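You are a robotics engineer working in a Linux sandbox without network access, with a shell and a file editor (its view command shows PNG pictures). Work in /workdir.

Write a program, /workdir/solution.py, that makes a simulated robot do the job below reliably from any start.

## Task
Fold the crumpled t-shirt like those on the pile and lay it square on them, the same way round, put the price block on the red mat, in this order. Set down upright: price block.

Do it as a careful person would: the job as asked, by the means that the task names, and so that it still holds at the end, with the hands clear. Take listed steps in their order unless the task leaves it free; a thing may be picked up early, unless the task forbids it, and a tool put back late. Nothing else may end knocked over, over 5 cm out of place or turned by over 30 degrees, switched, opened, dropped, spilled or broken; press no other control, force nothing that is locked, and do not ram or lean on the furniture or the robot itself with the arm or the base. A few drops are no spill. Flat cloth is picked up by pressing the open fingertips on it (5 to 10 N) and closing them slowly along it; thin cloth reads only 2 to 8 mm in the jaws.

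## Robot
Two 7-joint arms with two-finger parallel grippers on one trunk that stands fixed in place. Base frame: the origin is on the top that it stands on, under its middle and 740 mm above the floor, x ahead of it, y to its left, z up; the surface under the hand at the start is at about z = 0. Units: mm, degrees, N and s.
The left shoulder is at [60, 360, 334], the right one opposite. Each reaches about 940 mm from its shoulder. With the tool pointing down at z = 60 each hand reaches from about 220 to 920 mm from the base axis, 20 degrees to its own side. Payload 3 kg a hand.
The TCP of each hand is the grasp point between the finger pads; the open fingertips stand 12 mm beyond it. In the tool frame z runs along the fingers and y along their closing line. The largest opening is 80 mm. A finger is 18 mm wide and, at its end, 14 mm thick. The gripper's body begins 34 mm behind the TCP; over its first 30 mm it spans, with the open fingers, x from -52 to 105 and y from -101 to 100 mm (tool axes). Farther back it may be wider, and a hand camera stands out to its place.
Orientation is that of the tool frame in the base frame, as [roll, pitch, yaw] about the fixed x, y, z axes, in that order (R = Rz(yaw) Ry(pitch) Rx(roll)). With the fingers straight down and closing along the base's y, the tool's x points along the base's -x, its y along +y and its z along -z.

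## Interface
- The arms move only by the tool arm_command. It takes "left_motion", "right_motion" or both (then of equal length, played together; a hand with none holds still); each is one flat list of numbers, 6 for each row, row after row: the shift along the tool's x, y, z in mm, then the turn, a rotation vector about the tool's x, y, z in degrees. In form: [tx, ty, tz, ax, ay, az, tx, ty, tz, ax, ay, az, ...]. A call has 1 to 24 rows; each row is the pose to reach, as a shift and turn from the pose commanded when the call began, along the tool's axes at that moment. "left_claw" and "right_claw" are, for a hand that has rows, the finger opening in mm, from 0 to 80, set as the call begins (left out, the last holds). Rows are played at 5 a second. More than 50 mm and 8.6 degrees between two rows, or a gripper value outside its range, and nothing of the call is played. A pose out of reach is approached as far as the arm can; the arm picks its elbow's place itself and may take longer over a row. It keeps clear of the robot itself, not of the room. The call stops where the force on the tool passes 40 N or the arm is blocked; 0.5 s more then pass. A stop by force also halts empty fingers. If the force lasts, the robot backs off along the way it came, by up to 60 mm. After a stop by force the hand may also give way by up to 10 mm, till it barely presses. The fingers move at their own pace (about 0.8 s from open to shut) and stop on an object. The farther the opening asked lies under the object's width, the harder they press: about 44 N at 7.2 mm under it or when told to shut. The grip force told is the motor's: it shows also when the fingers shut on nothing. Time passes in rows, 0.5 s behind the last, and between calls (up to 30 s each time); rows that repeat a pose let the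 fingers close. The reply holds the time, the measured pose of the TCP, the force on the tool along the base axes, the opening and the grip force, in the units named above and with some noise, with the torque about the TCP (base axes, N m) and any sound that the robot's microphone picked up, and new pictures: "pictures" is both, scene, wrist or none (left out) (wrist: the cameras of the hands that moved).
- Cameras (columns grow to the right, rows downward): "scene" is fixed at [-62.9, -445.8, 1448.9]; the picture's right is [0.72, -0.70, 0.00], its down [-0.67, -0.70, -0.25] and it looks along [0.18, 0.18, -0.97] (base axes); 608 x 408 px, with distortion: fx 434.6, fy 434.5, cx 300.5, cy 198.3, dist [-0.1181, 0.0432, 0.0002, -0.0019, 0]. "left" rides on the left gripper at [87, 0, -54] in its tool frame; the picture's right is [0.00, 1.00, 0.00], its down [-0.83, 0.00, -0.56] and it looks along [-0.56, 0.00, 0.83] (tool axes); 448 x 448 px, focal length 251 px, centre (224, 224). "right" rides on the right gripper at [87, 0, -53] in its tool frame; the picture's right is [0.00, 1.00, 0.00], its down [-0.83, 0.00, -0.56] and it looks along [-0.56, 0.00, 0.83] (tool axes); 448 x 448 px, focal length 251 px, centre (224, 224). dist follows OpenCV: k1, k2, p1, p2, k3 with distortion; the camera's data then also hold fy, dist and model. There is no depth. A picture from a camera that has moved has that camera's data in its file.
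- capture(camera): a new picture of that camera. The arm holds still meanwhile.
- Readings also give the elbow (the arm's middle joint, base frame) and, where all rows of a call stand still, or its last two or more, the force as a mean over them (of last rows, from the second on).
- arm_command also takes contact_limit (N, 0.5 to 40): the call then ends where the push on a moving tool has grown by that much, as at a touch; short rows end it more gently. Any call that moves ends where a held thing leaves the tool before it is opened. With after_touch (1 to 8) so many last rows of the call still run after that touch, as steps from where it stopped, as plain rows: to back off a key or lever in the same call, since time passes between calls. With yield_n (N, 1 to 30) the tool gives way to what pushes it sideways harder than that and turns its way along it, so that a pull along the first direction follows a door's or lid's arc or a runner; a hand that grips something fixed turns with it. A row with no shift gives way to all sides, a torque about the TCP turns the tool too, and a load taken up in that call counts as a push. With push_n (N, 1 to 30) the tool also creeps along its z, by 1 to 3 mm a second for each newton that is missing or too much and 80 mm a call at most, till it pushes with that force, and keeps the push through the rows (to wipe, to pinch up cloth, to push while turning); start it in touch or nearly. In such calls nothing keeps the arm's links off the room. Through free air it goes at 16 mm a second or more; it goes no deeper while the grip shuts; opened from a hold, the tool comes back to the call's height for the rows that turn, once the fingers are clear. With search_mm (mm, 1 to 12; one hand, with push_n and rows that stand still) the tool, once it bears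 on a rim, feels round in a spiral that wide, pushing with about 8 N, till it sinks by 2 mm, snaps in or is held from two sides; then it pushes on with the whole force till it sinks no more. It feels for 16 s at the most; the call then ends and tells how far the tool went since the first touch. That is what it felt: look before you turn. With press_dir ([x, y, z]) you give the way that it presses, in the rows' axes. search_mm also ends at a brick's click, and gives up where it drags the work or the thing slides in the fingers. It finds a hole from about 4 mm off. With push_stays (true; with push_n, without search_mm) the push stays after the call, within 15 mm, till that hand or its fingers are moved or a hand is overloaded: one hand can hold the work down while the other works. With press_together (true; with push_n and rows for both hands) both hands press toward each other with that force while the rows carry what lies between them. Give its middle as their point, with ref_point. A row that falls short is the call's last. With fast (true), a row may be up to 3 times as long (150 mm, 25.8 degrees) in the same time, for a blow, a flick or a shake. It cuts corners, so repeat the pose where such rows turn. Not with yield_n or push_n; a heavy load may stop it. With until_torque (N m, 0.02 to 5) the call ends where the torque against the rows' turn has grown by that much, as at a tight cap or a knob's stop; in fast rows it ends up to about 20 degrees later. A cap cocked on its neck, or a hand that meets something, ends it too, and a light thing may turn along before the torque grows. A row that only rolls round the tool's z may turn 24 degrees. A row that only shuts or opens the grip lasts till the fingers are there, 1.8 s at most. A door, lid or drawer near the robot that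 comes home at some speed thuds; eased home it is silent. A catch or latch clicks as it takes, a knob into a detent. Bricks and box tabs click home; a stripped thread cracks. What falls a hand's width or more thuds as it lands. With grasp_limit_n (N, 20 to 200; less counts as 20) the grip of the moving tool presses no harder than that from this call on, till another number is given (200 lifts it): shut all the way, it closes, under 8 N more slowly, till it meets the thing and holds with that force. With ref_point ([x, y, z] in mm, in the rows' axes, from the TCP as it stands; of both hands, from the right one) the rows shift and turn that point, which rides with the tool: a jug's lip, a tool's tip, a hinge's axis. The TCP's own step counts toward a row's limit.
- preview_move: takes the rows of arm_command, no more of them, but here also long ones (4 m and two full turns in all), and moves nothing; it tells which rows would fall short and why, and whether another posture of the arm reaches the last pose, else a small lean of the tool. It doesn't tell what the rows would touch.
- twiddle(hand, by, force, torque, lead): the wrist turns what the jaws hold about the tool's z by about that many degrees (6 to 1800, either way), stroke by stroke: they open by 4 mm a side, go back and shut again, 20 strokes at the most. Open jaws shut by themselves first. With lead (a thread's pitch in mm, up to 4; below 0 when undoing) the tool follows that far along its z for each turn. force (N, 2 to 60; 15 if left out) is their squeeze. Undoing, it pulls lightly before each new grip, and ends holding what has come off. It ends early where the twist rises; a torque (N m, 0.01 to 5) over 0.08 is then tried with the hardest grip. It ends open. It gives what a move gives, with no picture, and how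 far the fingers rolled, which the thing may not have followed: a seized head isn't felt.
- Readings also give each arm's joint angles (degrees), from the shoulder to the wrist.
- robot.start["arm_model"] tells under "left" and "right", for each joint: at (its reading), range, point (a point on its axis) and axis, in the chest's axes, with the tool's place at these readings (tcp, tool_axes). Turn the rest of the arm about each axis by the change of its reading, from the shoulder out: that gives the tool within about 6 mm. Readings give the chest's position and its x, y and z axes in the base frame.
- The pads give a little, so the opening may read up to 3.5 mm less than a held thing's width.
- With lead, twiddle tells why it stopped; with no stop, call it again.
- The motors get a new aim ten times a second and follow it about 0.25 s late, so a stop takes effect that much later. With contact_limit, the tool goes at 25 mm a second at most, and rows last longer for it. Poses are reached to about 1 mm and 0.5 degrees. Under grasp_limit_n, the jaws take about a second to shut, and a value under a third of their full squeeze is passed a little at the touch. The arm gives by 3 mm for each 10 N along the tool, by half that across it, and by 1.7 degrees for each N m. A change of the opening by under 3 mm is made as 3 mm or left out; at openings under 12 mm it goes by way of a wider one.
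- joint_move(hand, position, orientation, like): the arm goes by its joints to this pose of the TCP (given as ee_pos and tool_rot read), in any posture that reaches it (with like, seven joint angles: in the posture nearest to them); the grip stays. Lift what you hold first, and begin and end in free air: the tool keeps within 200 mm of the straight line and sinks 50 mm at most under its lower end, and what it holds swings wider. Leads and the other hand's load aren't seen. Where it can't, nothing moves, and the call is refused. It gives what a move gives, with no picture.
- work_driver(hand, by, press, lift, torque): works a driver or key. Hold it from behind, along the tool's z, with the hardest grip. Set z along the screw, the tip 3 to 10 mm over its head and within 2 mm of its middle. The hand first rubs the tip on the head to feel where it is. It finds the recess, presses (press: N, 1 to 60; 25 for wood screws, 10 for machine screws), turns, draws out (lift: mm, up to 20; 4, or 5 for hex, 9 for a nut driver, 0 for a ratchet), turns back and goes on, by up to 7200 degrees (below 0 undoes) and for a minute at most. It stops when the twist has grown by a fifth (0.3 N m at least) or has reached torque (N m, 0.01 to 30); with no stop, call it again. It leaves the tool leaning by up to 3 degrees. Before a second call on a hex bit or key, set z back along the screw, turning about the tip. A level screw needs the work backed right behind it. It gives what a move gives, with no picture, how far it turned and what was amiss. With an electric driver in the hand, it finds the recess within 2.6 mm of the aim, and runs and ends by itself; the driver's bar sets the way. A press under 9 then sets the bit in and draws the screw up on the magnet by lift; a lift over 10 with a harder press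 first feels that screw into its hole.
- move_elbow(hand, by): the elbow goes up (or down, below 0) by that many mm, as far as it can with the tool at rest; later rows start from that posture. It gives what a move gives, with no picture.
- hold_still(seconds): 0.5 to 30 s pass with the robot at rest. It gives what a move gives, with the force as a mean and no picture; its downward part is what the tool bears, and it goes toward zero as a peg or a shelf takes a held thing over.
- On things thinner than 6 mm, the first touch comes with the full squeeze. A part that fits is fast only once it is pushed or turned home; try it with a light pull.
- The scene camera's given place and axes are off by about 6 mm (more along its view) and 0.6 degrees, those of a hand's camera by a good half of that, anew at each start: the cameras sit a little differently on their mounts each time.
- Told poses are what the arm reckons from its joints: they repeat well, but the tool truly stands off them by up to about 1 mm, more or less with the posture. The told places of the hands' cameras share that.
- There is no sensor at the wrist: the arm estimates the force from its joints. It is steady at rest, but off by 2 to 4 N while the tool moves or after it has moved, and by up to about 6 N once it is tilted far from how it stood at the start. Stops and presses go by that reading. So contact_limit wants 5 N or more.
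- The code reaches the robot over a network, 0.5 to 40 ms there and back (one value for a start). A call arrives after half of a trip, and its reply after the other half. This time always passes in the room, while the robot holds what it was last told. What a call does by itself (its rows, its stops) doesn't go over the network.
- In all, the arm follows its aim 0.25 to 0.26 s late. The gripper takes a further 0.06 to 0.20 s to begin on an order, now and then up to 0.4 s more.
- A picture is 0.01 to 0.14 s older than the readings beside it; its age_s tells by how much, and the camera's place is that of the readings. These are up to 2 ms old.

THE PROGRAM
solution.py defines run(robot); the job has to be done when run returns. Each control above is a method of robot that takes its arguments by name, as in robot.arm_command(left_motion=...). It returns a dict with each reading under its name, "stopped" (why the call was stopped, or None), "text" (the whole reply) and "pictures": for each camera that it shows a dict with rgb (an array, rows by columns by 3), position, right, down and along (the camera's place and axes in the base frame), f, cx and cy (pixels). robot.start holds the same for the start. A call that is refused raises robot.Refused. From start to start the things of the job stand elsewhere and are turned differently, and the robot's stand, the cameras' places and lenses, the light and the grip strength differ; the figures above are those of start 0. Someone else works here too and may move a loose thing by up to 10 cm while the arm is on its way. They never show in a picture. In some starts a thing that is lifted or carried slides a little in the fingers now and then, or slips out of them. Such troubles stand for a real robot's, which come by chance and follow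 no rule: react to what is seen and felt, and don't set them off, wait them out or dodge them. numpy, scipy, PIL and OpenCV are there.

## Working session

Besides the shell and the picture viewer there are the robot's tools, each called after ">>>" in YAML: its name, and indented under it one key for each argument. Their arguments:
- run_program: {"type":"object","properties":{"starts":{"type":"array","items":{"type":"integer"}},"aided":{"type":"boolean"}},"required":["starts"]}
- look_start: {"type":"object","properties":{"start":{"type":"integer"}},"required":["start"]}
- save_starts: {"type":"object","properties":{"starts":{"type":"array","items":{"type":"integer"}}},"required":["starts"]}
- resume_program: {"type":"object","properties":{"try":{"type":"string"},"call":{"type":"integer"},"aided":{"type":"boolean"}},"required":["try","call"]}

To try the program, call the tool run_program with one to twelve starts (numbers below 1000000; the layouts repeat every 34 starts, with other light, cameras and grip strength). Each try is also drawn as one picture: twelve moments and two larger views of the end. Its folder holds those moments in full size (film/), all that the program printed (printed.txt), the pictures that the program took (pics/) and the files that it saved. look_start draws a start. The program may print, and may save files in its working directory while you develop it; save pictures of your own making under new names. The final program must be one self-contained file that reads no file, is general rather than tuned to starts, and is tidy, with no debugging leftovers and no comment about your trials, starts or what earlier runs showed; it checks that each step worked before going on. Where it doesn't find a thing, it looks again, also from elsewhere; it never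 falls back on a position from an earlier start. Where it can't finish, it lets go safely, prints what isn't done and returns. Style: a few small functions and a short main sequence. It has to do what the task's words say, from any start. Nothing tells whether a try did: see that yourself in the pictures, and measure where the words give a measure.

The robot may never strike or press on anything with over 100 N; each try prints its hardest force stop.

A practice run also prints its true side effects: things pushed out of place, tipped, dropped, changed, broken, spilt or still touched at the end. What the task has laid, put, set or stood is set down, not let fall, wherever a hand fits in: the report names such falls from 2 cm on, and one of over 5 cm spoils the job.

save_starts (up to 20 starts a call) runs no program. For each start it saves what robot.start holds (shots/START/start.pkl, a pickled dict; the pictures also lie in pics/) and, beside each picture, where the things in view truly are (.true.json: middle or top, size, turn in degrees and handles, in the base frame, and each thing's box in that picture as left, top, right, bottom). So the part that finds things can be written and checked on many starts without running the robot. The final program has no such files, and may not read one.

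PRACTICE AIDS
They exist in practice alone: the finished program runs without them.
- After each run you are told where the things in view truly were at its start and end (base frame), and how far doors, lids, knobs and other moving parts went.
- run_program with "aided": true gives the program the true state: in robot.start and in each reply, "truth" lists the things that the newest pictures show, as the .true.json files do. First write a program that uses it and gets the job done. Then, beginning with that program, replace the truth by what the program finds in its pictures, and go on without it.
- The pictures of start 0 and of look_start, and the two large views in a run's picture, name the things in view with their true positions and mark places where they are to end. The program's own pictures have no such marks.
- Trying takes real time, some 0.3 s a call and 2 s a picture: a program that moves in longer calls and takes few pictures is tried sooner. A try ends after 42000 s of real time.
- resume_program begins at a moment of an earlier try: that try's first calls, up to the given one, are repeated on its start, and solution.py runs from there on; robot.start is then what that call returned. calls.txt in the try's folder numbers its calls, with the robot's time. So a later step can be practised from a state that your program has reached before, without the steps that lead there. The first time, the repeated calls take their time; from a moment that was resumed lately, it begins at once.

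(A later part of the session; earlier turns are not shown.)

```bash
cd /workdir; ls; wc -l dev/*.py; cat dev/a_geo.py
```

```text
__pycache__
dev
dev_023
dev_029
dev_031
dev_039
dev_043
dev_045
dev_046
dev_049
pics
runs
shots
solution.py
start0
tmp
  355 dev/a_geo.py
  130 dev/b_see.py
  641 dev/c_steps.py
   51 dev/h_log.py
   38 dev/kin.py
   21 dev/main.py
    1 dev/model.py
   39 dev/r0.py
   26 dev/r1.py
   27 dev/r10.py
   28 dev/r2.py
   19 dev/r3.py
   11 dev/r4.py
    6 dev/r5.py
   32 dev/r6.py
    3 dev/r7.py
   41 dev/r7lib.py
   19 dev/r8.py
   19 dev/r9.py
 1507 total
"""Fold the crumpled t-shirt, lay it on the pile, and put the price block on the red mat.

A station holds a pose for one hand or both. A hand's pose is (x, y, z, yaw, lean x, lean y): yaw is the heading that its camera looks toward,
the jaws close across it, and the fingers lean from straight down by so many degrees toward x and y.
"""
from contextlib import suppress
from itertools import permutations, product

import cv2
import numpy as np
from numpy.linalg import norm
from scipy import ndimage
from scipy.optimize import least_squares
from scipy.spatial.transform import Rotation

HANDS = ('left', 'right')
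SIDE = {'left': 1, 'right': -1}
SHOULDER = {hand: np.array([60.0, 360.0 * SIDE[hand]]) for hand in HANDS}
POLE = np.zeros(2)      # the camera pole on the robot's trunk
TIP = 12                # mm from the TCP to the fingertips
UPPER, FORE = 326.6, 392.8          # lengths of the upper arm and the forearm
KINKS = (14.6, 12.1)                # how far each of them is cranked, in degrees
# The joint angles to keep within; the second keeps the elbows from reaching far behind the robot.
JOINTS = np.array([(-150, 150), (-52, 90), (-1, 1), (60, 164), (-1, 1), (-20, 170), (-200, 110)]).T
# Balls that enclose a hand, in its tool frame, and the radii of these and of the balls on the wrist and forearm.
HAND = np.array([(0, -68, -67), (0, 68, -67), (82, 0, -60), (0, 0, -67), (0, 0, -135), (0, 0, -215)])
RADII = np.array([40, 40, 35, 42, 52, 62, 62, 55, 58, 66, 80])
BEHIND, AHEAD = -255, 675           # no part of an arm goes farther back or ahead than this
TABLE = (740, 1040)                 # the table's depth, and how far to the side it is used
PADS = np.array([0, 31.5, 104.9])           # the finger pads' place before a rightly mounted hand camera
FINGER_ROW = 284        # the hand's own fingers fill a wrist picture from this row on
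# The feet of the pole and of the arms, as circles.
FEET = [((0, 0), 50)] + [((x, y * side), radius) for x, y, radius in ((60, 360, 73), (60, 435, 18), (-20, 360, 84)) for side in (1, -1)]
# Colours, as lowest hue, highest hue and least saturation.
YELLOW, PRINT, WOOD, RED = (36, 65, 0.42), (150, 215, 0.2), (14, 35, 0.22), (345, 372, 0.4)
BLOCK, MAT = (60, 30, 34), (110, 75, 3)     # length, width and height
FLAT = np.array([437, 322])                 # the flat shirt with its collar, without its sleeves
STRIP = np.array([425, 189])                # the shirt with both sides folded in
HEAVY = np.array([7, -15])                  # the folded shirt's centre of weight, from its middle; the sleeves draw it aside
RIM = np.array([p for p in product(np.linspace(-0.5, 0.5, 9), repeat=2) if max(map(abs, p)) == 0.5])


class Failed(Exception):
    """A step did not work."""


# ---------------------------------------------------------------- geometry

def way(angle):
    return np.array([np.cos(np.radians(angle)), np.sin(np.radians(angle))])


def heading(vector):
    return np.degrees(np.arctan2(vector[1], vector[0]))


def wrap(angle):
    return (angle + 180) % 360 - 180


class Frame:
    """Axes on the table: s runs toward the heading `angle`, t to the left of it."""

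    def __init__(self, origin, angle):
        self.origin, self.angle = np.array(origin, float), angle
        self.axes = np.array([way(angle), way(angle + 90)])

    def at(self, s, t=0.0):
        return self.origin + np.array([s, t]) @ self.axes

    def of(self, points):
        return (points - self.origin) @ self.axes.T


def route(start, goal, bend=None, count=8):
    """Frames from one frame to another, on a curve that leans toward the place `bend`."""
    bend = (start.origin + goal.origin) / 2 if bend is None else bend
    return [Frame((1 - k) ** 2 * start.origin + 2 * k * (1 - k) * bend + k ** 2 * goal.origin,
                  start.angle + k * wrap(goal.angle - start.angle)) for k in np.linspace(0, 1, count)]


def cramp(places, least):
    """How much nearer than `least` these places for a hand are to the pole or an arm's foot."""
    return np.maximum(least - norm(np.array(places)[:, None] - [POLE, *SHOULDER.values()], axis=2), 0).sum()


def rotation(pose):
    upright = Rotation.from_euler('xz', pose[..., [3, 3]] * [0, 1] + 180, degrees=True)
    return Rotation.from_rotvec(pose[..., [5, 4, 4]] * [1, -1, 0], degrees=True) * upright


def raised(station, by):
    return {hand: pose + [0, 0, by, 0, 0, 0] for hand, pose in station.items()}


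def apart(a, b):
    """How far two poses are apart, counted in steps of 12 mm or 4 degrees."""
    return max(norm(a[:3] - b[:3]) / 12, np.degrees((rotation(a).inv() * rotation(b)).magnitude()) / 4)


def wrist_turn(hand, xy, yaw):
    """The yaw equal to `yaw` that lies nearest the middle of the wrist's range at xy."""
    middle = heading(xy - SHOULDER[hand]) - 45 * SIDE[hand]
    return middle + wrap(yaw - middle)


def ring(point, centre, least, most=np.inf):
    """The nearest place to `point` that is between least and most from `centre`."""
    distance = norm(point - centre) + 1e-9
    return centre + (point - centre) * np.clip(distance, least, most) / distance


def skeleton(hand, poses):
    """For each pose, roughly: the joint angles with the elbow straight up, and the middles of the arm's balls."""
    tool, shoulder = rotation(poses).as_matrix(), np.r_[SHOULDER[hand], 334]
    balls = poses[:, None, :3] + HAND @ tool.transpose(0, 2, 1)
    top = poses[:, :3] - 207 * tool[:, :, 2] - shoulder
    turn = heading(top.T)
    pitch = heading([-tool[:, 2, 2], (tool[:, :2, 2].T * way(turn)).sum(axis=0)])
    wrist = np.array([norm(top[:, :2], axis=1), top[:, 2]]) - 88 * way(pitch)
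    reach = np.clip(norm(wrist, axis=0), 100, 715)
    lift = heading(wrist) + np.degrees(np.arccos((UPPER ** 2 + reach ** 2 - FORE ** 2) / (2 * UPPER * reach)))
    bend = np.degrees(np.arccos((reach ** 2 - UPPER ** 2 - FORE ** 2) / (2 * UPPER * FORE))) + sum(KINKS) + reach - norm(wrist, axis=0)
    tilt, elbow = 90 - KINKS[0] - lift, UPPER * way(lift)
    arm = []
    for part, inward in ((0, 0), (0.05, 70), (0.3, 35), (0.6, 0), (1, 0)):
        out, up = wrist + part * (elbow - wrist)
        arm.append(shoulder + np.r_[out * way(turn) + inward * way(turn - 90 * SIDE[hand]), [up]].T)
    joints = [-SIDE[hand] * turn, tilt, 0 * turn, bend, 0 * turn, 180 - pitch - tilt - bend, SIDE[hand] * (poses[:, 3] - turn)]
    return np.transpose(joints), np.hstack([balls, np.stack(arm, axis=1)])


def faults(poses):
    """For rows of poses: how far, in mm, the arms would pass each of their limits or cut into each other or what is round them."""
    parts, bodies = [], []
    for hand, rows in poses.items():
        joints, balls = skeleton(hand, np.atleast_2d(rows))
        parts += [2.5 * abs(joints - np.clip(joints, *JOINTS)), 3 * (RADII + 15 - balls[..., 2]), 3 * (RADII + balls[..., 0] - AHEAD),
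                  RADII - balls[..., 0] + BEHIND, RADII + 35 - norm(balls[..., :2] - POLE, axis=-1)]
        parts += [np.minimum(RADII + (80 if owner == hand else 94) - norm(balls[..., :2] - foot, axis=-1), 430 - balls[..., 2])
                  for owner, foot in SHOULDER.items()]
        bodies.append(balls)
    if len(bodies) == 2:
        parts.append((RADII[:, None] + RADII + 35 - norm(bodies[0][:, :, None] - bodies[1][:, None], axis=-1)).max(axis=2))
    return np.maximum(np.hstack(parts), 0)


def strain(poses):
    return norm(faults(poses), axis=1).max()


def eased(stations, level=0):
    """The stations with the hands leaned as little and as evenly as frees them of strain.

    At the first `level` stations no lean along a closing line is added, so that both fingertips still reach the table.
    """
    plain = np.array([list(station.values()) for station in stations])
    axes = np.stack([way(plain[..., 3] + quarter) for quarter in (0, 90)])
    axes[1, :, :level] = 0

    def posed(leans):
        added = np.einsum('...sha,axsh->...shx', leans, axes)
        return plain + np.concatenate([np.zeros(added.shape[:-1] + (4,)), added], axis=-1)

    def misfits(rows):
        leans = rows.reshape(len(rows), len(plain), -1, 2)
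        poses = posed(leans).reshape(-1, *plain.shape[1:])
        parts = faults(dict(zip(stations[0], poses.transpose(1, 0, 2)))), leans * [0.5, 1.2], np.diff(leans, axis=1)
        return np.hstack([part.reshape(len(rows), -1) for part in parts])

    size = 2 * plain[..., 0].size
    best = least_squares(lambda x: misfits(x[None])[0], np.zeros(size), lambda x: (misfits(x + np.eye(size)) - misfits(x[None])).T,
                         bounds=(-42, 42), x_scale=10, ftol=0.003, max_nfev=15).x
    return [dict(zip(stations[0], poses)) for poses in posed(best.reshape(len(plain), -1, 2))]


def leaned(station):
    return eased([station])[0]


def divided(stations, step):
    """Rows through the stations (each a pose for every hand), at most `step` mm and 8 degrees apart."""
    rows = []
    for a, b in zip(stations, stations[1:]):
        count = max(max(norm(b[h][:3] - a[h][:3]) / step, norm(b[h][3:] - a[h][3:]) / 7.5, 1) for h in b)
        count = int(np.ceil(count))
        rows += [{h: a[h] + (b[h] - a[h]) * i / count for h in b} for i in range(1, count + 1)]
    return rows


def swing(hand, start, goal):
    """Poses on the way that a hand takes round its shoulder when the arm goes by its joints."""
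    ends = [pose[:2] - SHOULDER[hand] for pose in (start, goal)]
    poses = np.linspace(start, goal, 16)
    poses[:, :2] = SHOULDER[hand] + (np.linspace(*map(norm, ends), 16) * way(np.linspace(*map(heading, ends), 16))).T
    return poses


def rest(hand):
    return np.array([330, 640 * SIDE[hand], 480, -90 * SIDE[hand], 0, 15 * SIDE[hand]], float)


def over(station, by=100):
    """The station raised, its hands drawn away from each other, from the pole and from the other arm's foot."""
    station = raised(station, by)
    middle, spread = np.mean([pose[:2] for pose in station.values()], axis=0), 100 * (len(station) - 1)
    for _, (hand, pose) in product(range(3), station.items()):
        pose[:2] = ring(ring(ring(pose[:2], middle, spread), SHOULDER[hand] * [1, -1], 300), POLE, 215)
    return leaned(station)


# ---------------------------------------------------------------- the arms

class Arms:
    def __init__(self, robot):
        self.robot, self.reading, self.claws = robot, robot.start, {}
        self.mounts = {hand: mount_error(robot.start['pictures'][hand]) for hand in HANDS}

    def shots(self, hands=HANDS):
        """A picture from each of the hands, with its camera's place put right."""
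        pictures = [self.robot.capture(camera=hand)['pictures'][hand] for hand in hands]
        return [{**p, 'position': p['position'] + self.mounts[hand] @ np.array([p['right'], p['down'], p['along']])}
                for hand, p in zip(hands, pictures)]

    def pose(self, hand):
        turn = Rotation.from_euler('xyz', self.reading[hand + '_tool_rot'], degrees=True)
        fingers = turn.apply([0, 0, 1])
        lean = way(heading(fingers)) * np.degrees(np.arccos(np.clip(-fingers[2], -1, 1)))
        upright = Rotation.from_rotvec([-lean[1], lean[0], 0], degrees=True) * turn
        place = np.array(self.reading[hand + '_ee_pos'], float)
        return np.r_[place, wrist_turn(hand, place[:2], heading(upright.apply([-1, 0, 0]))), lean]

    def poses(self, hands=HANDS):
        return {hand: self.pose(hand) for hand in hands}

    def opening(self, hand):
        return self.reading[hand + '_opening']

    def holds(self, hand):
        return self.claws.get(hand + '_claw') == 0 and self.opening(hand) > 1.2

    def motions(self, rows):
        """The rows as arm_command takes them: shifts and turns along the tools' present axes."""
        result = {}
        for hand, now in self.poses(rows[0]).items():
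            back = rotation(now).inv()
            shifts = back.apply([row[hand][:3] - now[:3] for row in rows])
            turns = np.array([(back * rotation(row[hand])).as_rotvec(degrees=True) for row in rows])
            for last, turn in zip(turns, turns[1:]):
                if norm(turn - last) > 180:
                    turn -= 360 * turn / norm(turn)
            result[hand + '_motion'] = np.hstack([shifts, turns]).ravel().tolist()
        return result

    def can(self, stations):
        some = [stations[i] for i in np.unique(np.linspace(0, len(stations) - 1, 24).round().astype(int))]
        return 'short' not in self.robot.preview_move(**self.motions(some))['text']

    def play(self, rows, claw=None, **options):
        """Play the rows; tell whether the hands got to the last one."""
        claws = {} if claw is None else {
            hand + '_claw': float(min(width, 80)) for hand, width in zip(rows[0], np.broadcast_to(claw, len(rows[0])))}
        self.claws.update(claws)
        for first in range(0, len(rows), 24):
            part = rows[first:first + 24]
            self.reading = self.robot.arm_command(**self.motions(part), **claws, **options)
            if self.reading['stopped'] or any(apart(self.pose(h), pose) > 1 for h, pose in part[-1].items()):
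                return False
        return True

    def move(self, stations, step=45, **options):
        if not self.play(divided([self.poses(stations[0])] + stations, step), **options):
            raise Failed('an arm did not get there: %s' % (self.reading['stopped'] or 'out of reach'))

    def travel(self, goal):
        """Take the hands to the goal one at a time, by their joints. One that has no goal, or is in the way, goes to rest."""
        goal = {hand: goal.get(hand, rest(hand)) for hand in HANDS}
        orders = [[(a, first), (b, second), (b, goal[b]), (a, goal[a])] for a, b in permutations(HANDS)
                  for first, second in ((goal[a], goal[b]), (rest(a), goal[b]), (rest(a), rest(b)))]
        for order in sorted(orders, key=self.crowding):
            with suppress(self.robot.Refused):
                if all(self.reach(hand, pose) for hand, pose in order):
                    return
        raise Failed('there is no free way for the arms')

    def draw_in(self):
        """Bring a hand that is far out in toward its shoulder, so that it sweeps no wide arc."""
        for hand, pose in self.poses().items():
            if norm(pose[:2] - SHOULDER[hand]) > 480:
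                with suppress(self.robot.Refused):
                    self.reach(hand, np.r_[ring(pose[:2], SHOULDER[hand], 0, 430), max(pose[2], 400), pose[3], 0, 0])

    def crowding(self, order):
        now, total = self.poses(), 0
        for hand, pose in order:
            if abs(pose - now[hand]).max() > 3:
                total += 5 + strain({**{h: np.tile(p, (16, 1)) for h, p in now.items()}, hand: swing(hand, now[hand], pose)})
            now[hand] = pose
        return total

    def reach(self, hand, pose):
        """Go to the pose by the joints, round a wide arc in two parts; tell whether the hand got there."""
        arc = swing(hand, self.pose(hand), pose)
        wide = norm(arc[8, :2] - (arc[0, :2] + pose[:2]) / 2) > 180
        for stop in [leaned({hand: arc[8]})[hand], pose] if wide else [pose]:
            if abs(stop - self.pose(hand)).max() > 3:
                self.reading = self.robot.joint_move(
                    hand=hand, position=stop[:3].tolist(), orientation=rotation(stop).as_euler('xyz', degrees=True).tolist(),
                    like=skeleton(hand, stop[None])[0][0].tolist())
        return abs(pose - self.pose(hand)).max() < 8

    def jaws(self, hands, width, **options):
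        self.play([self.poses(hands)], claw=width, **options)

    def let_go(self):
        """Lower what a hand still holds until it touches, open the jaws and lift the hands."""
        holding = list(filter(self.holds, HANDS))
        for z, options in ((140, {}), (20, {'contact_limit': 8})) if holding else ():
            now = self.poses(holding)
            low = leaned({hand: np.r_[pose[:2], min(pose[2], z), pose[3:]] for hand, pose in now.items()})
            self.play(divided([now, low], 30), **options)
        self.jaws(HANDS, 80)
        now = {hand: pose for hand, pose in self.poses().items() if pose[2] < 200}
        if now:
            self.play(divided([now, over(now)], 35))

    def start_on(self, ways):
        """Hover over the start of the easiest of the ways that the arms can follow, and return its stations."""
        for _, stations in sorted(ways, key=lambda option: option[0])[:4]:
            with suppress(Failed):
                self.travel(over(stations[0]))
                if self.can(stations + [over(stations[-1])]):
                    return stations
        raise Failed('the arms cannot reach there')


def ways_along(tracks, level=1):
    """The ways to share out tracks among the hands; each is a measure of its effort and a list of stations.

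    A track is a list of (x, y, z, closing direction, lean toward it). At its first `level` points both fingertips touch down.
    """
    options = []
    for hands, flips in product(permutations(HANDS, len(tracks)), product((90, -90), repeat=len(tracks))):
        yaws = [wrist_turn(h, t[0][:2], t[0][3] + flip) - t[0][3] for h, t, flip in zip(hands, tracks, flips)]
        stations = eased([{h: np.r_[p[:3], p[3] + yaw, p[4] * way(p[3])] for h, p, yaw in zip(hands, points, yaws)}
                          for points in zip(*tracks)], level)
        rows = divided([over(stations[0])] + stations + [over(stations[-1])], 30)
        rows = {hand: np.array([row[hand] for row in rows]) for hand in hands}
        worst = strain(rows)
        effort = worst + sum(norm(stations[0][h][4:]) + norm(rows[h][:, 4:], axis=1).max()
                             + 0.04 * norm(rows[h][0, :2] - SHOULDER[h]) for h in hands) / 2
        options.append((effort, worst, stations, (hands[0][0], flips)))
    options.sort(key=lambda option: option[0])
    log('  ways', [(o[3], round(o[0]), round(o[1])) for o in options[:3]], why(options[0][2]))
    return [(effort, stations) for effort, worst, stations, _ in options if worst < 70]
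```

```bash
cd /workdir; cat dev/b_see.py
```

```text
# ---------------------------------------------------------------- seeing

def balanced(picture):
    """The picture's colours as floats, with the grey of the table made neutral."""
    rgb = picture['rgb'].astype(np.float32) + 1
    grey = rgb[:FINGER_ROW][(rgb.min(2) > 0.75 * rgb.max(2))[:FINGER_ROW]]
    white = np.median(grey, axis=0) if len(grey) > 2000 else np.ones(3, np.float32)
    return rgb * (white.mean() / white / 256)


def project(picture, points):
    offset = points - np.array(picture['position'])
    depth = np.maximum(offset @ np.array(picture['along']), 1e-3)
    return [(picture['f'] * (offset @ np.array(picture[axis])) / depth + picture[centre]).astype(np.float32)
            for axis, centre in (('right', 'cx'), ('down', 'cy'))]


def mount_error(picture):
    """How far a hand's camera sits from its told place, along its own axes, going by the pads of the open jaws."""
    light = np.log(5 + cv2.GaussianBlur(picture['rgb'].astype(np.float32).mean(axis=2), None, 0.8))
    pads = []
    for half in (light, light[:, ::-1]):
        tip, face = np.clip(-np.gradient(half, axis=0), -0.2, 0.2), np.clip(np.gradient(half, axis=1), -0.2, 0.2)
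        fit = sum(tip[282:322, 105 - k:150 - k] + face[283 + k:323 + k, 105:150] for k in range(10, 27))
        pads.append(np.add(np.unravel_index(cv2.GaussianBlur(fit, None, 1).argmax(), fit.shape), (282, 105)) - 223.5)
    (row_a, column_a), (row_b, column_b) = pads
    seen = np.array([column_a - column_b, row_a + row_b, 2 * picture['f']]) * 40 / -(column_a + column_b)
    return (PADS - seen) * (norm(PADS - seen) < 12)


class Plan:
    """Wrist pictures laid flat on a grid round `centre`, each cell from the camera that sees it most steeply."""

    def __init__(self, pictures, centre, half, cell=2.0, z=3.0):
        self.cell, self.pictures = cell, pictures
        axes = [np.arange(-extent, extent, cell) for extent in np.broadcast_to(half, 2)]
        self.xy = np.stack(np.meshgrid(*axes, indexing='ij'), axis=-1) + centre
        self.rgb, least = np.zeros(self.xy.shape[:2] + (3,), np.float32), np.full(self.xy.shape[:2], np.inf)
        for picture in pictures:
            rgb, seen = self.laid(picture, balanced(picture), z)
            slant = norm(self.xy - picture['position'][:2], axis=2) / picture['position'][2]
            better = seen & (slant < least)
            self.rgb[better], least[better] = rgb[better], slant[better]
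        self.seen = np.isfinite(least)
        self.hue, self.saturation, self.value = cv2.split(cv2.cvtColor(self.rgb, cv2.COLOR_RGB2HSV))

    def laid(self, picture, image, z):
        u, v = project(picture, np.dstack([self.xy, np.broadcast_to(z, self.xy.shape[:2])]))
        return cv2.remap(image, u, v, cv2.INTER_LINEAR), (u > 0) & (u < image.shape[1] - 1) & (v > 0) & (v < FINGER_ROW)

    def colour(self, low, high, saturation):
        return ((self.hue - low) % 360 < high - low) & (self.saturation > saturation) & (self.value > 0.05)

    def printed(self):
        return self.colour(*PRINT)

    def cloth(self):
        yellow = self.colour(*YELLOW)
        near = ndimage.distance_transform_edt(~yellow) * self.cell < 25
        return ndimage.binary_fill_holes(ndimage.binary_closing(yellow | (self.printed() & near)))

    def blobs(self, mask, least):
        """The mask's connected parts of at least `least` square mm, largest first."""
        labels, count = ndimage.label(ndimage.binary_opening(mask))
        parts = sorted((labels == k for k in range(1, count + 1)), key=np.sum, reverse=True)
        return [part for part in parts if part.sum() * self.cell ** 2 >= least]

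    def nearest(self, mask, place, least):
        """The part of the mask, of at least `least` square mm, whose middle is nearest to `place`."""
        parts = self.blobs(mask, least)
        if not parts:
            raise Failed('it is not where it was seen before')
        return min(parts, key=lambda part: norm(self.xy[part].mean(axis=0) - place))

    def heights(self, top=90):
        """The height of every cell, from the parallax between the first two pictures."""
        greys = [np.log(balanced(picture)[:, :, :2].mean(axis=2)) for picture in self.pictures[:2]]
        fine = [np.tanh(12 * (cv2.GaussianBlur(g, None, 0.7) - cv2.GaussianBlur(g, None, 3))) for g in greys]
        levels, window, scores = np.arange(-6.0, top, 1.5), 5 / self.cell, []
        for z in levels:
            a, b = (self.laid(picture, image, z)[0] for picture, image in zip(self.pictures, fine))
            ab, aa, bb = (cv2.GaussianBlur(term, None, window) for term in (a * b, a * a, b * b))
            scores.append(ab / np.sqrt(aa * bb + 1e-6))
        return ndimage.median_filter(levels[np.argmax(scores, axis=0)], 3)

    def lobes(self, mask):
        """The parts that stick out of the mask's rounded bulk."""
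        core = ndimage.distance_transform_edt(mask) * self.cell >= 50
        beyond = ndimage.distance_transform_edt(~core) * self.cell - 50
        return [(part, self.xy[part & (beyond > beyond[part].max() / 2)].mean(axis=0))
                for part in self.blobs(mask & (beyond > 4), 300)]


def front_edge(pictures):
    """How far ahead the table ends: where the colour changes most along a line across it."""
    plan = Plan(pictures, (530, 0), (210, 200), z=0)
    steps = norm(np.median(np.diff(np.log(cv2.GaussianBlur(plan.rgb, None, 1) + 0.02), axis=0), axis=1), axis=1)
    log('front', [(plan.xy[i, 0, 0] + 1, round(float(steps[i]), 3)) for i in np.argsort(-steps) if steps[i] == steps[max(0, i - 6):i + 7].max()][:3])
    return plan.xy[steps.argmax(), 0, 0] + 1


def box(points):
    """The smallest rectangle round the points: a frame at its middle along its longer side, its length and width."""
    centre, size, angle = cv2.minAreaRect(points.astype(np.float32))
    return Frame(centre, angle + 90 * (size[1] > size[0])), max(size), min(size)


def hem_frame(points, angle, depth, cell=2.0):
    """A frame in the middle of the cloth's square end, facing about `angle`; its width, and how square it is."""
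    best = None
    for turn in np.arange(-40, 40.5, 0.5):
        frame = Frame((0, 0), angle + turn)
        st = frame.of(points)
        start = np.partition(st[:, 0], 20)[20]
        across = st[st[:, 0] < start + depth, 1]
        low, high = np.percentile(across, [0.3, 99.7])
        fill = len(across) * cell ** 2 / (depth * (high - low + 2 * cell))
        if best is None or fill > best[2]:
            best = Frame(frame.at(start, (low + high) / 2), frame.angle), high - low + 2 * cell, fill
    return best


def edge(st, along, at, sign, band=10):
    """How far the points st reach toward `sign` across the axis `along`, at the place `at` on that axis."""
    near = st[abs(st[:, along] - at) < band, 1 - along]
    if not len(near):
        raise Failed('the shirt does not lie as expected')
    return sign * (np.percentile(sign * near, 99.5) + 1)
```

```bash
cd /workdir; sed -n 1,330p dev/c_steps.py
```

```text
# ---------------------------------------------------------------- looking round

def nearer(place):
    return 'left' if place[1] > 0 else 'right'


def look(arms, centre, apart=150, z=400):
    """A picture from each hand of the table round `centre`."""
    arms.travel(leaned({h: np.r_[centre + [0, apart * SIDE[h]], z, -90 * SIDE[h], 0, 8 * SIDE[h]] for h in HANDS}))
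    return arms.shots()


def overhead(arms, centre, z=290, sides=(-40, 40)):
    """Pictures from side by side, straight above `centre`, by the nearer hand."""
    hand = nearer(centre)
    out = heading(way(heading(centre - SHOULDER[hand])) + way(heading(centre - POLE)))
    pictures = []
    for side in sides:
        xy = Frame(centre, out).at(34, side)
        arms.travel(leaned({hand: np.r_[xy, z, wrist_turn(hand, xy, out), -16 * way(out)]}))
        pictures += arms.shots([hand])
    return pictures


def survey(arms, attempt=0):
    """A coarse plan of all the table. Each further attempt sees it from other places."""
    ahead = (0, 70, -70)[attempt % 3]
    arms.travel({hand: rest(hand) + [ahead, 0, 0, 0, 0, 0] for hand in HANDS})
    return Plan(arms.shots() + look(arms, np.array([330 + ahead, 0]), 230, 450), (300, 0), (400, 920), cell=4, z=20)


class Folded(Frame):
    """A folded shirt: a frame at its middle that faces its collar, its length, width and the height of its top."""

    def __init__(self, plan, mask, top):
        frame, *size = box(plan.xy[mask])
        marks = plan.xy[mask & plan.printed()]
        if len(marks) * plan.cell ** 2 < 500:
            raise Failed('no print shows on the folded shirt')
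        quarter = round(wrap(heading(frame.origin - marks.mean(axis=0)) - frame.angle) / 90)
        super().__init__(frame.origin, wrap(frame.angle + 90 * quarter))
        self.length, self.width = self.size = np.roll(size, quarter)
        self.top, self.plan, self.rim = top, plan, self.origin + RIM * self.size @ self.axes

    def gap(self, points):
        """How far the points are from the shirt; below zero within it."""
        beyond = abs(self.of(points)) - self.size / 2
        return norm(np.maximum(beyond, 0), axis=-1) + np.minimum(beyond.max(axis=-1), 0)


def measure_folded(arms, centre, beside=None):
    """Measure the folded shirt near `centre`, from right above it. `beside` is a pile that is no part of it."""
    def found(plan):
        return plan.nearest(plan.cloth() & (beside.gap(plan.xy) > 10 if beside else True), centre, 15000)

    for _ in range(3):
        pictures = overhead(arms, centre, 330)
        plan = Plan(pictures, centre, 230, z=40)
        top = np.median(plan.heights(110)[found(plan)])
        plan = Plan(pictures, centre, 230, z=top - 8)
        shirt = Folded(plan, found(plan), top)
        if norm(shirt.origin - centre) < 45:
            break
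        centre = shirt.origin
    log('folded', show(shirt))
    return shirt


class Site:
    """The pile, the middle of the heap, the table's front edge, the floor to open the shirt out on and the bench to fold it at."""

    def __init__(self, arms):
        for attempt in range(3):
            plan = survey(arms, attempt)
            blobs = plan.blobs(plan.cloth(), 15000)
            if len(blobs) > 1:
                break
        else:
            raise Failed('the pile and the shirt are not both in sight')
        blobs.sort(key=lambda blob: -(blob & plan.printed()).sum() * (blob.sum() / np.prod(box(plan.xy[blob])[1:])) ** 4)
        self.front = front_edge(plan.pictures[2:])
        self.heap = plan.xy[max(blobs[1:], key=np.sum)].mean(axis=0)
        self.pile = measure_folded(arms, plan.xy[blobs[0]].mean(axis=0))
        self.blocks = [plan.xy[blob].mean(axis=0) for blob in self.sighted(plan, WOOD, BLOCK)[:1]]
        self.floor, self.bench = choose_places(self.pile, self.front)
        self.draped = False     # whether the flat shirt lies partly over the pile
        log('site', self.front, self.heap.round(), show(self.bench), np.round(self.blocks).tolist(), {h: m.round(1).tolist() for h, m in arms.mounts.items()})

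    def clash(self, frames, size, clear_of_pile=False):
        """How far cloth of this size, at these frames, would run into something or off the table."""
        rims = np.array([frame.origin + RIM * size @ frame.axes for frame in frames])
        gaps = [norm(rims - centre, axis=2) - radius for centre, radius in FEET + [(place, 40) for place in self.blocks]]
        gaps += [self.pile.gap(rims) - 10] * clear_of_pile
        over_edge = max(rims[..., 0].max() - min(self.front + 20, AHEAD - 15), self.front - TABLE[0] - rims[..., 0].min(),
                        abs(rims[..., 1]).max() - TABLE[1])
        return max(0, 12 - np.min(gaps)) + max(0, over_edge)

    def sighted(self, plan, colour, size):
        """The patches on the table that may be a thing of this colour and size, those nearest to the pile first."""
        gap, area = self.pile.gap(plan.xy), size[0] * size[1]
        blobs = plan.blobs(plan.colour(*colour) & (gap > 12) & (plan.xy[..., 0] < self.front + 10), area / 4)
        return sorted((blob for blob in blobs if blob.sum() * plan.cell ** 2 < 4 * area), key=lambda blob: gap[blob].mean())


def outline(arms, site):
    """The points of the table that the shirt covers."""
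    middle = site.bench.at(200)
    plan = Plan(look(arms, middle), middle, 380)
    on_bench = (abs(site.bench.of(plan.xy) - [FLAT[0] / 2, 0]) < FLAT / 2).all(axis=2)
    return plan.xy[plan.nearest(plan.cloth() & ((site.pile.gap(plan.xy) > 25) | on_bench & site.draped), middle, 15000)]


# ---------------------------------------------------------------- handling cloth

def point(xy, z, closing, tilt=0):
    return np.r_[xy, z, closing, tilt]


def pressing(pose, width):
    """The pose at the height where the fingertips, `width` apart, press on cloth that lies on the table."""
    corners = rotation(pose).apply(list(product((-9, 9), (-width / 2, width / 2), [TIP])))
    return np.r_[pose[:2], 1.8 - corners[:, 2].min(), pose[3:]]


def pinch(arms, station, width, inward=np.zeros(2), thick=0):
    """Press the open fingertips on the cloth and close them toward `inward`. While less than `thick` is caught, bite deeper."""
    for more in (0, 7, 14):
        low = {hand: pressing(pose, width + more) + np.r_[inward * more / 2, 0, 0, 0, 0] for hand, pose in station.items()}
        arms.move([raised(low, by) for by in (50, 20, 5, 4, 3, 2, 1, 0)], 30, claw=width + more)
        for eased_by in (0, 3, 6):
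            shut = {hand: pose + np.r_[inward * (width + more) / 2, eased_by, 0, 0, 0] for hand, pose in low.items()}
            if arms.play(divided([arms.poses(low), shut], 12) + [shut] * 2, claw=0):
                break
        if more == 14 or min(map(arms.opening, low)) >= thick:
            break
        arms.play([raised(shut, 4)] * 3 + [raised(shut, 25)], claw=30)
    check_hold(arms, low)


def check_hold(arms, hands):
    if not all(map(arms.holds, hands)):
        raise Failed('it is not in the jaws')


def release(arms, hands, slack, wipe=()):
    """Loosen the jaws by `slack`, draw them along the stations `wipe` so that the cloth slides out, and take them away."""
    way_out = [arms.poses(hands), *wipe]
    clear = raised(way_out[-1], 25)
    arms.play(way_out[:1] * 3 + divided(way_out + [clear], 15), claw=[slack + 2 * arms.opening(hand) for hand in way_out[0]])
    arms.play([clear] * 2 + divided([clear, over(clear, 80)], 35), claw=80)


def lead(arms, tracks, width, step, slack, wipe=0, thick=0):
    """Pinch the cloth at the tracks' first points, take it along them and let go before their last `wipe` points."""
    stations = arms.start_on(ways_along(tracks))
    held = len(stations) - wipe
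    pinch(arms, stations[0], width, way(tracks[0][0][3]), thick)
    arms.move(stations[1:held], step)
    check_hold(arms, stations[0])
    release(arms, stations[0], slack, stations[held:])


def press_along(arms, ways):
    """Press the open fingertips on the cloth and slide it along the table."""
    stations = arms.start_on(ways)
    arms.move([raised(stations[0], 20), stations[0]], 30, claw=80)
    arms.play(stations[:1] * 8, push_n=10)
    low = arms.poses(stations[0])
    arms.move([{h: np.r_[pose[:2], low[h][2], pose[3:]] for h, pose in station.items()} for station in stations[1:]], 25, push_n=10)
    arms.move([raised(arms.poses(low), 30), over(arms.poses(low), 80)], 30)


def turn_over(start, end, inward, heights, apex):
    """A track that takes an edge from `start` over to `end`."""
    return [point(start + (end - start) * (1 - np.cos(np.pi * k)) / 2, np.interp(k, (0, 1), heights) + apex * np.sin(np.pi * k), inward)
            for k in np.linspace(0, 1, 7)[1:]]


def until(done, step, arms, site, points, *more):
    """Do a step on the shirt, look at it, and do the step again while its outline is not as it should be."""
    for _ in range(4):
        try:
            step(arms, site, points, *more)
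        except Failed as failure:
            log('FAILED', step.__name__, failure)
            arms.let_go()
        points = outline(arms, site)
        if done(site, points, *more):
            return points
        log('NOT DONE', step.__name__)
    raise Failed('the step "%s" does not come out right' % step.__name__.replace('_', ' '))


# ---------------------------------------------------------------- spreading the shirt

def choose_places(pile, front):
    """The floor to open the shirt out on, and the bench to fold it at: a frame that stands at the hem's middle and faces the collar."""
    side = np.sign(pile.origin[1])
    if abs(pile.origin[1]) < 350:
        return Frame((400, side * ((side * pile.rim[:, 1]).min() - 190)), 0), Frame((90, -25 * side), 0)
    if front < 610:
        return Frame((min(345, front - 90), 0), 0), Frame((np.clip(front - 402, 58, 90), 0), 0)
    return Frame((345, 0), 180), Frame((min(front - 85, 595), 0), 180)


def heap_lobes(arms, place):
    """The points that the heap covers and the tips of what sticks out of it, the large and flat ones first."""
    for _ in range(3):
        plan = Plan(overhead(arms, place), place, 230, z=10)
        heap = plan.nearest(plan.cloth(), place, 12000)
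        place, last = plan.xy[heap].mean(axis=0), place
        if norm(place - last) < 45:
            break
    heights = plan.heights()
    lobes = sorted(plan.lobes(heap), key=lambda lobe: -lobe[0].sum() / (max(np.median(heights[lobe[0]]), 15) + 10))
    log('lobes', place.round(), [(tip.round().tolist(), int(part.sum() * 4), float(np.median(heights[part]))) for part, tip in lobes])
    return plan.xy[heap], lobes


def bring_heap(arms, site):
    """Slide the heap to the floor, its collar to the back of that frame. Returns the ways from its middle to the left and right cuff."""
    points, lobes = heap_lobes(arms, site.heap)
    if len(lobes) < 3:
        raise Failed('the collar and the cuffs do not all show')
    heap = points.mean(axis=0)
    collar, *cuffs = [tip for _, tip in sorted(lobes[:3], key=lambda lobe: -lobe[0].sum())]
    now = Frame(np.mean(cuffs, axis=0), heading(cuffs[0] - cuffs[1]) - 90)
    now = Frame(now.origin, now.angle + 180 * (now.of(collar)[0] > 0))
    goal = Frame(site.floor.origin, now.angle + wrap(site.floor.angle - now.angle))
    track = [point(heap, 30, now.angle), point(heap, 36, now.angle), point(goal.at(*now.of(heap)), 36, goal.angle)]
    stations = arms.start_on(ways_along([track]))
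    arms.move(stations[:1], 30, claw=80)
    arms.jaws(stations[0], 0)
    check_hold(arms, stations[0])
    arms.move(stations[1:])
    release(arms, stations[0], 80)
    site.heap = goal.at(*now.of(heap))
    return [goal.at(0, side * norm(cuffs[0] - cuffs[1]) / 2) - site.heap for side in (1, -1)]


def outermost(points, direction):
    """A place on the cloth near its farthest reach in this direction."""
    return points[np.argsort(-points @ direction)[:150]].mean(axis=0)


def open_out(arms, site, points, cuffs):
    """Hang the shirt by its cuffs, pull it wide and lay it down hem first."""
    floor = site.floor
    if np.ptp(floor.of(points)[:, 1]) < 330:
        points, lobes = heap_lobes(arms, points.mean(axis=0))
        middle = points.mean(axis=0)
        left, right = (min([tip for _, tip in lobes if norm(tip - middle - cuff) < 60] or [outermost(points, cuff)],
                           key=lambda tip: norm(tip - middle - cuff)) for cuff in cuffs)
        log('cuffs', (left - middle - cuffs[0]).round(), (right - middle - cuffs[1]).round())
    else:
        left, right = (outermost(points, side * floor.axes[1]) for side in (1, -1))
    if norm(left - right) < 140:
        raise Failed('the cuffs do not both show')
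    angle = floor.angle + wrap(heading(left - right) - 90 - floor.angle)
    hang = [(-80, 420, 200), (-125, 330, 235), (-110, 305, 235), (-70, 265, 235), (-5, 187, 235), (60, 110, 225), (65, 60, 190)]
    tracks = [[point(cuff + 4 * side * way(angle + 90), z, angle) for z in (20, 150)]
              + [point(np.minimum(floor.at(s, side * t), (site.front - 60, np.inf)), z, floor.angle) for s, z, t in hang]
              for cuff, side in ((left, 1), (right, -1))]
    stations = arms.start_on(ways_along(tracks))

    def wider(station, by):
        return {hand: pose + [0, by * SIDE[hand], 0, 0, 0, 0] for hand, pose in station.items()}

    pinch(arms, stations[0], 60)
    arms.move(stations[1:4])
    arms.play([wider(stations[3], by) for by in range(3, 19, 3)], contact_limit=5)
    check_hold(arms, HANDS)
    gained = arms.pose('left')[1] - stations[3]['left'][1]
    arms.move([wider(station, gained - 6) for station in stations[3:]])
    release(arms, HANDS, 54)


def hem_of(site, points, depth):
    """A frame in the middle of the hem of the shirt on the bench, even where that hangs over the table's edge; the width and squareness."""
    hem, width, fill = hem_frame(points, site.bench.angle, depth)
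    hidden = max(FLAT[0] - hem.of(points)[:, 0].max(), 0) * (hem.origin[0] > site.front - 10)
    return Frame(hem.at(-hidden), hem.angle), width, fill


def hem_shows(site, points, *_):
    hem, width, fill = hem_frame(points, site.bench.angle, 80)
    log('hem', show(hem), round(width), round(fill, 3))
    return width > 1.5 * site.pile.width and fill > 0.85


def overlap(site, hem):
    """How far, across it, the flat shirt with its hem at this frame reaches over the pile."""
    return FLAT[1] / 2 - abs(hem.of(site.pile.rim)[:, 1]).min()


def lay_flat(arms, site, points):
    """Hang the shirt by its hem and lay it down collar first, its hem at the bench's origin."""
    bench, (hem, width, _) = site.bench, hem_frame(points, site.bench.angle, 80)
    lay = [(460, 430), (435, 402), (330, 330), (210, 210), (150, 150), (90, 90), (45, 48), (25, 27)]
    tracks = []
    for t in (width / 2 - 18, 18 - width / 2):
        grip = edge(hem.of(points), 1, t, -1) + 27
        if site.pile.gap(hem.at(grip, t)) < 15:
            raise Failed('the hem lies on the pile')
        step_up = np.interp(site.pile.gap(bench.at(60, t)), (30, 70), (site.pile.top + 9, 0))
        tracks.append([point(hem.at(grip + s, t), z, hem.angle) for s, z in ((-20, 20), (10, 120), (60, 250), (160, 460))]
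                      + [point(np.minimum(bench.at(s, t), (AHEAD - 100, np.inf)), z + step_up * (s < 250), bench.angle) for s, z in lay])
    stations = arms.start_on(ways_along(tracks))
    pinch(arms, stations[0], 40, way(hem.angle))
    arms.move(stations[1:5])
    arms.move(stations[4:])
    check_hold(arms, HANDS)
    release(arms, HANDS, 30)
    site.draped = overlap(site, bench) > 0


def lies_flat(site, points):
    hem, width, fill = hem_frame(points, site.bench.angle, 170)
    log('flat', show(hem), round(width), round(fill, 3), hem.of(points)[:, 0].max().round())
    laid_out = hem.of(points)[:, 0].max() > (310 if points[:, 0].max() > site.front else 0.93 * FLAT[0])
    return width > 1.6 * site.pile.width and fill > (0.91 if site.draped else 0.95) and laid_out


def spread_shirt(arms, site):
    """Get from the heap to the shirt lying flat, face down, on the bench. Returns its outline."""
    cuffs = retried(arms, bring_heap, site)
    points = until(hem_shows, open_out, arms, site, np.array([site.heap]), cuffs)
    return until(lies_flat, lay_flat, arms, site, points)
```

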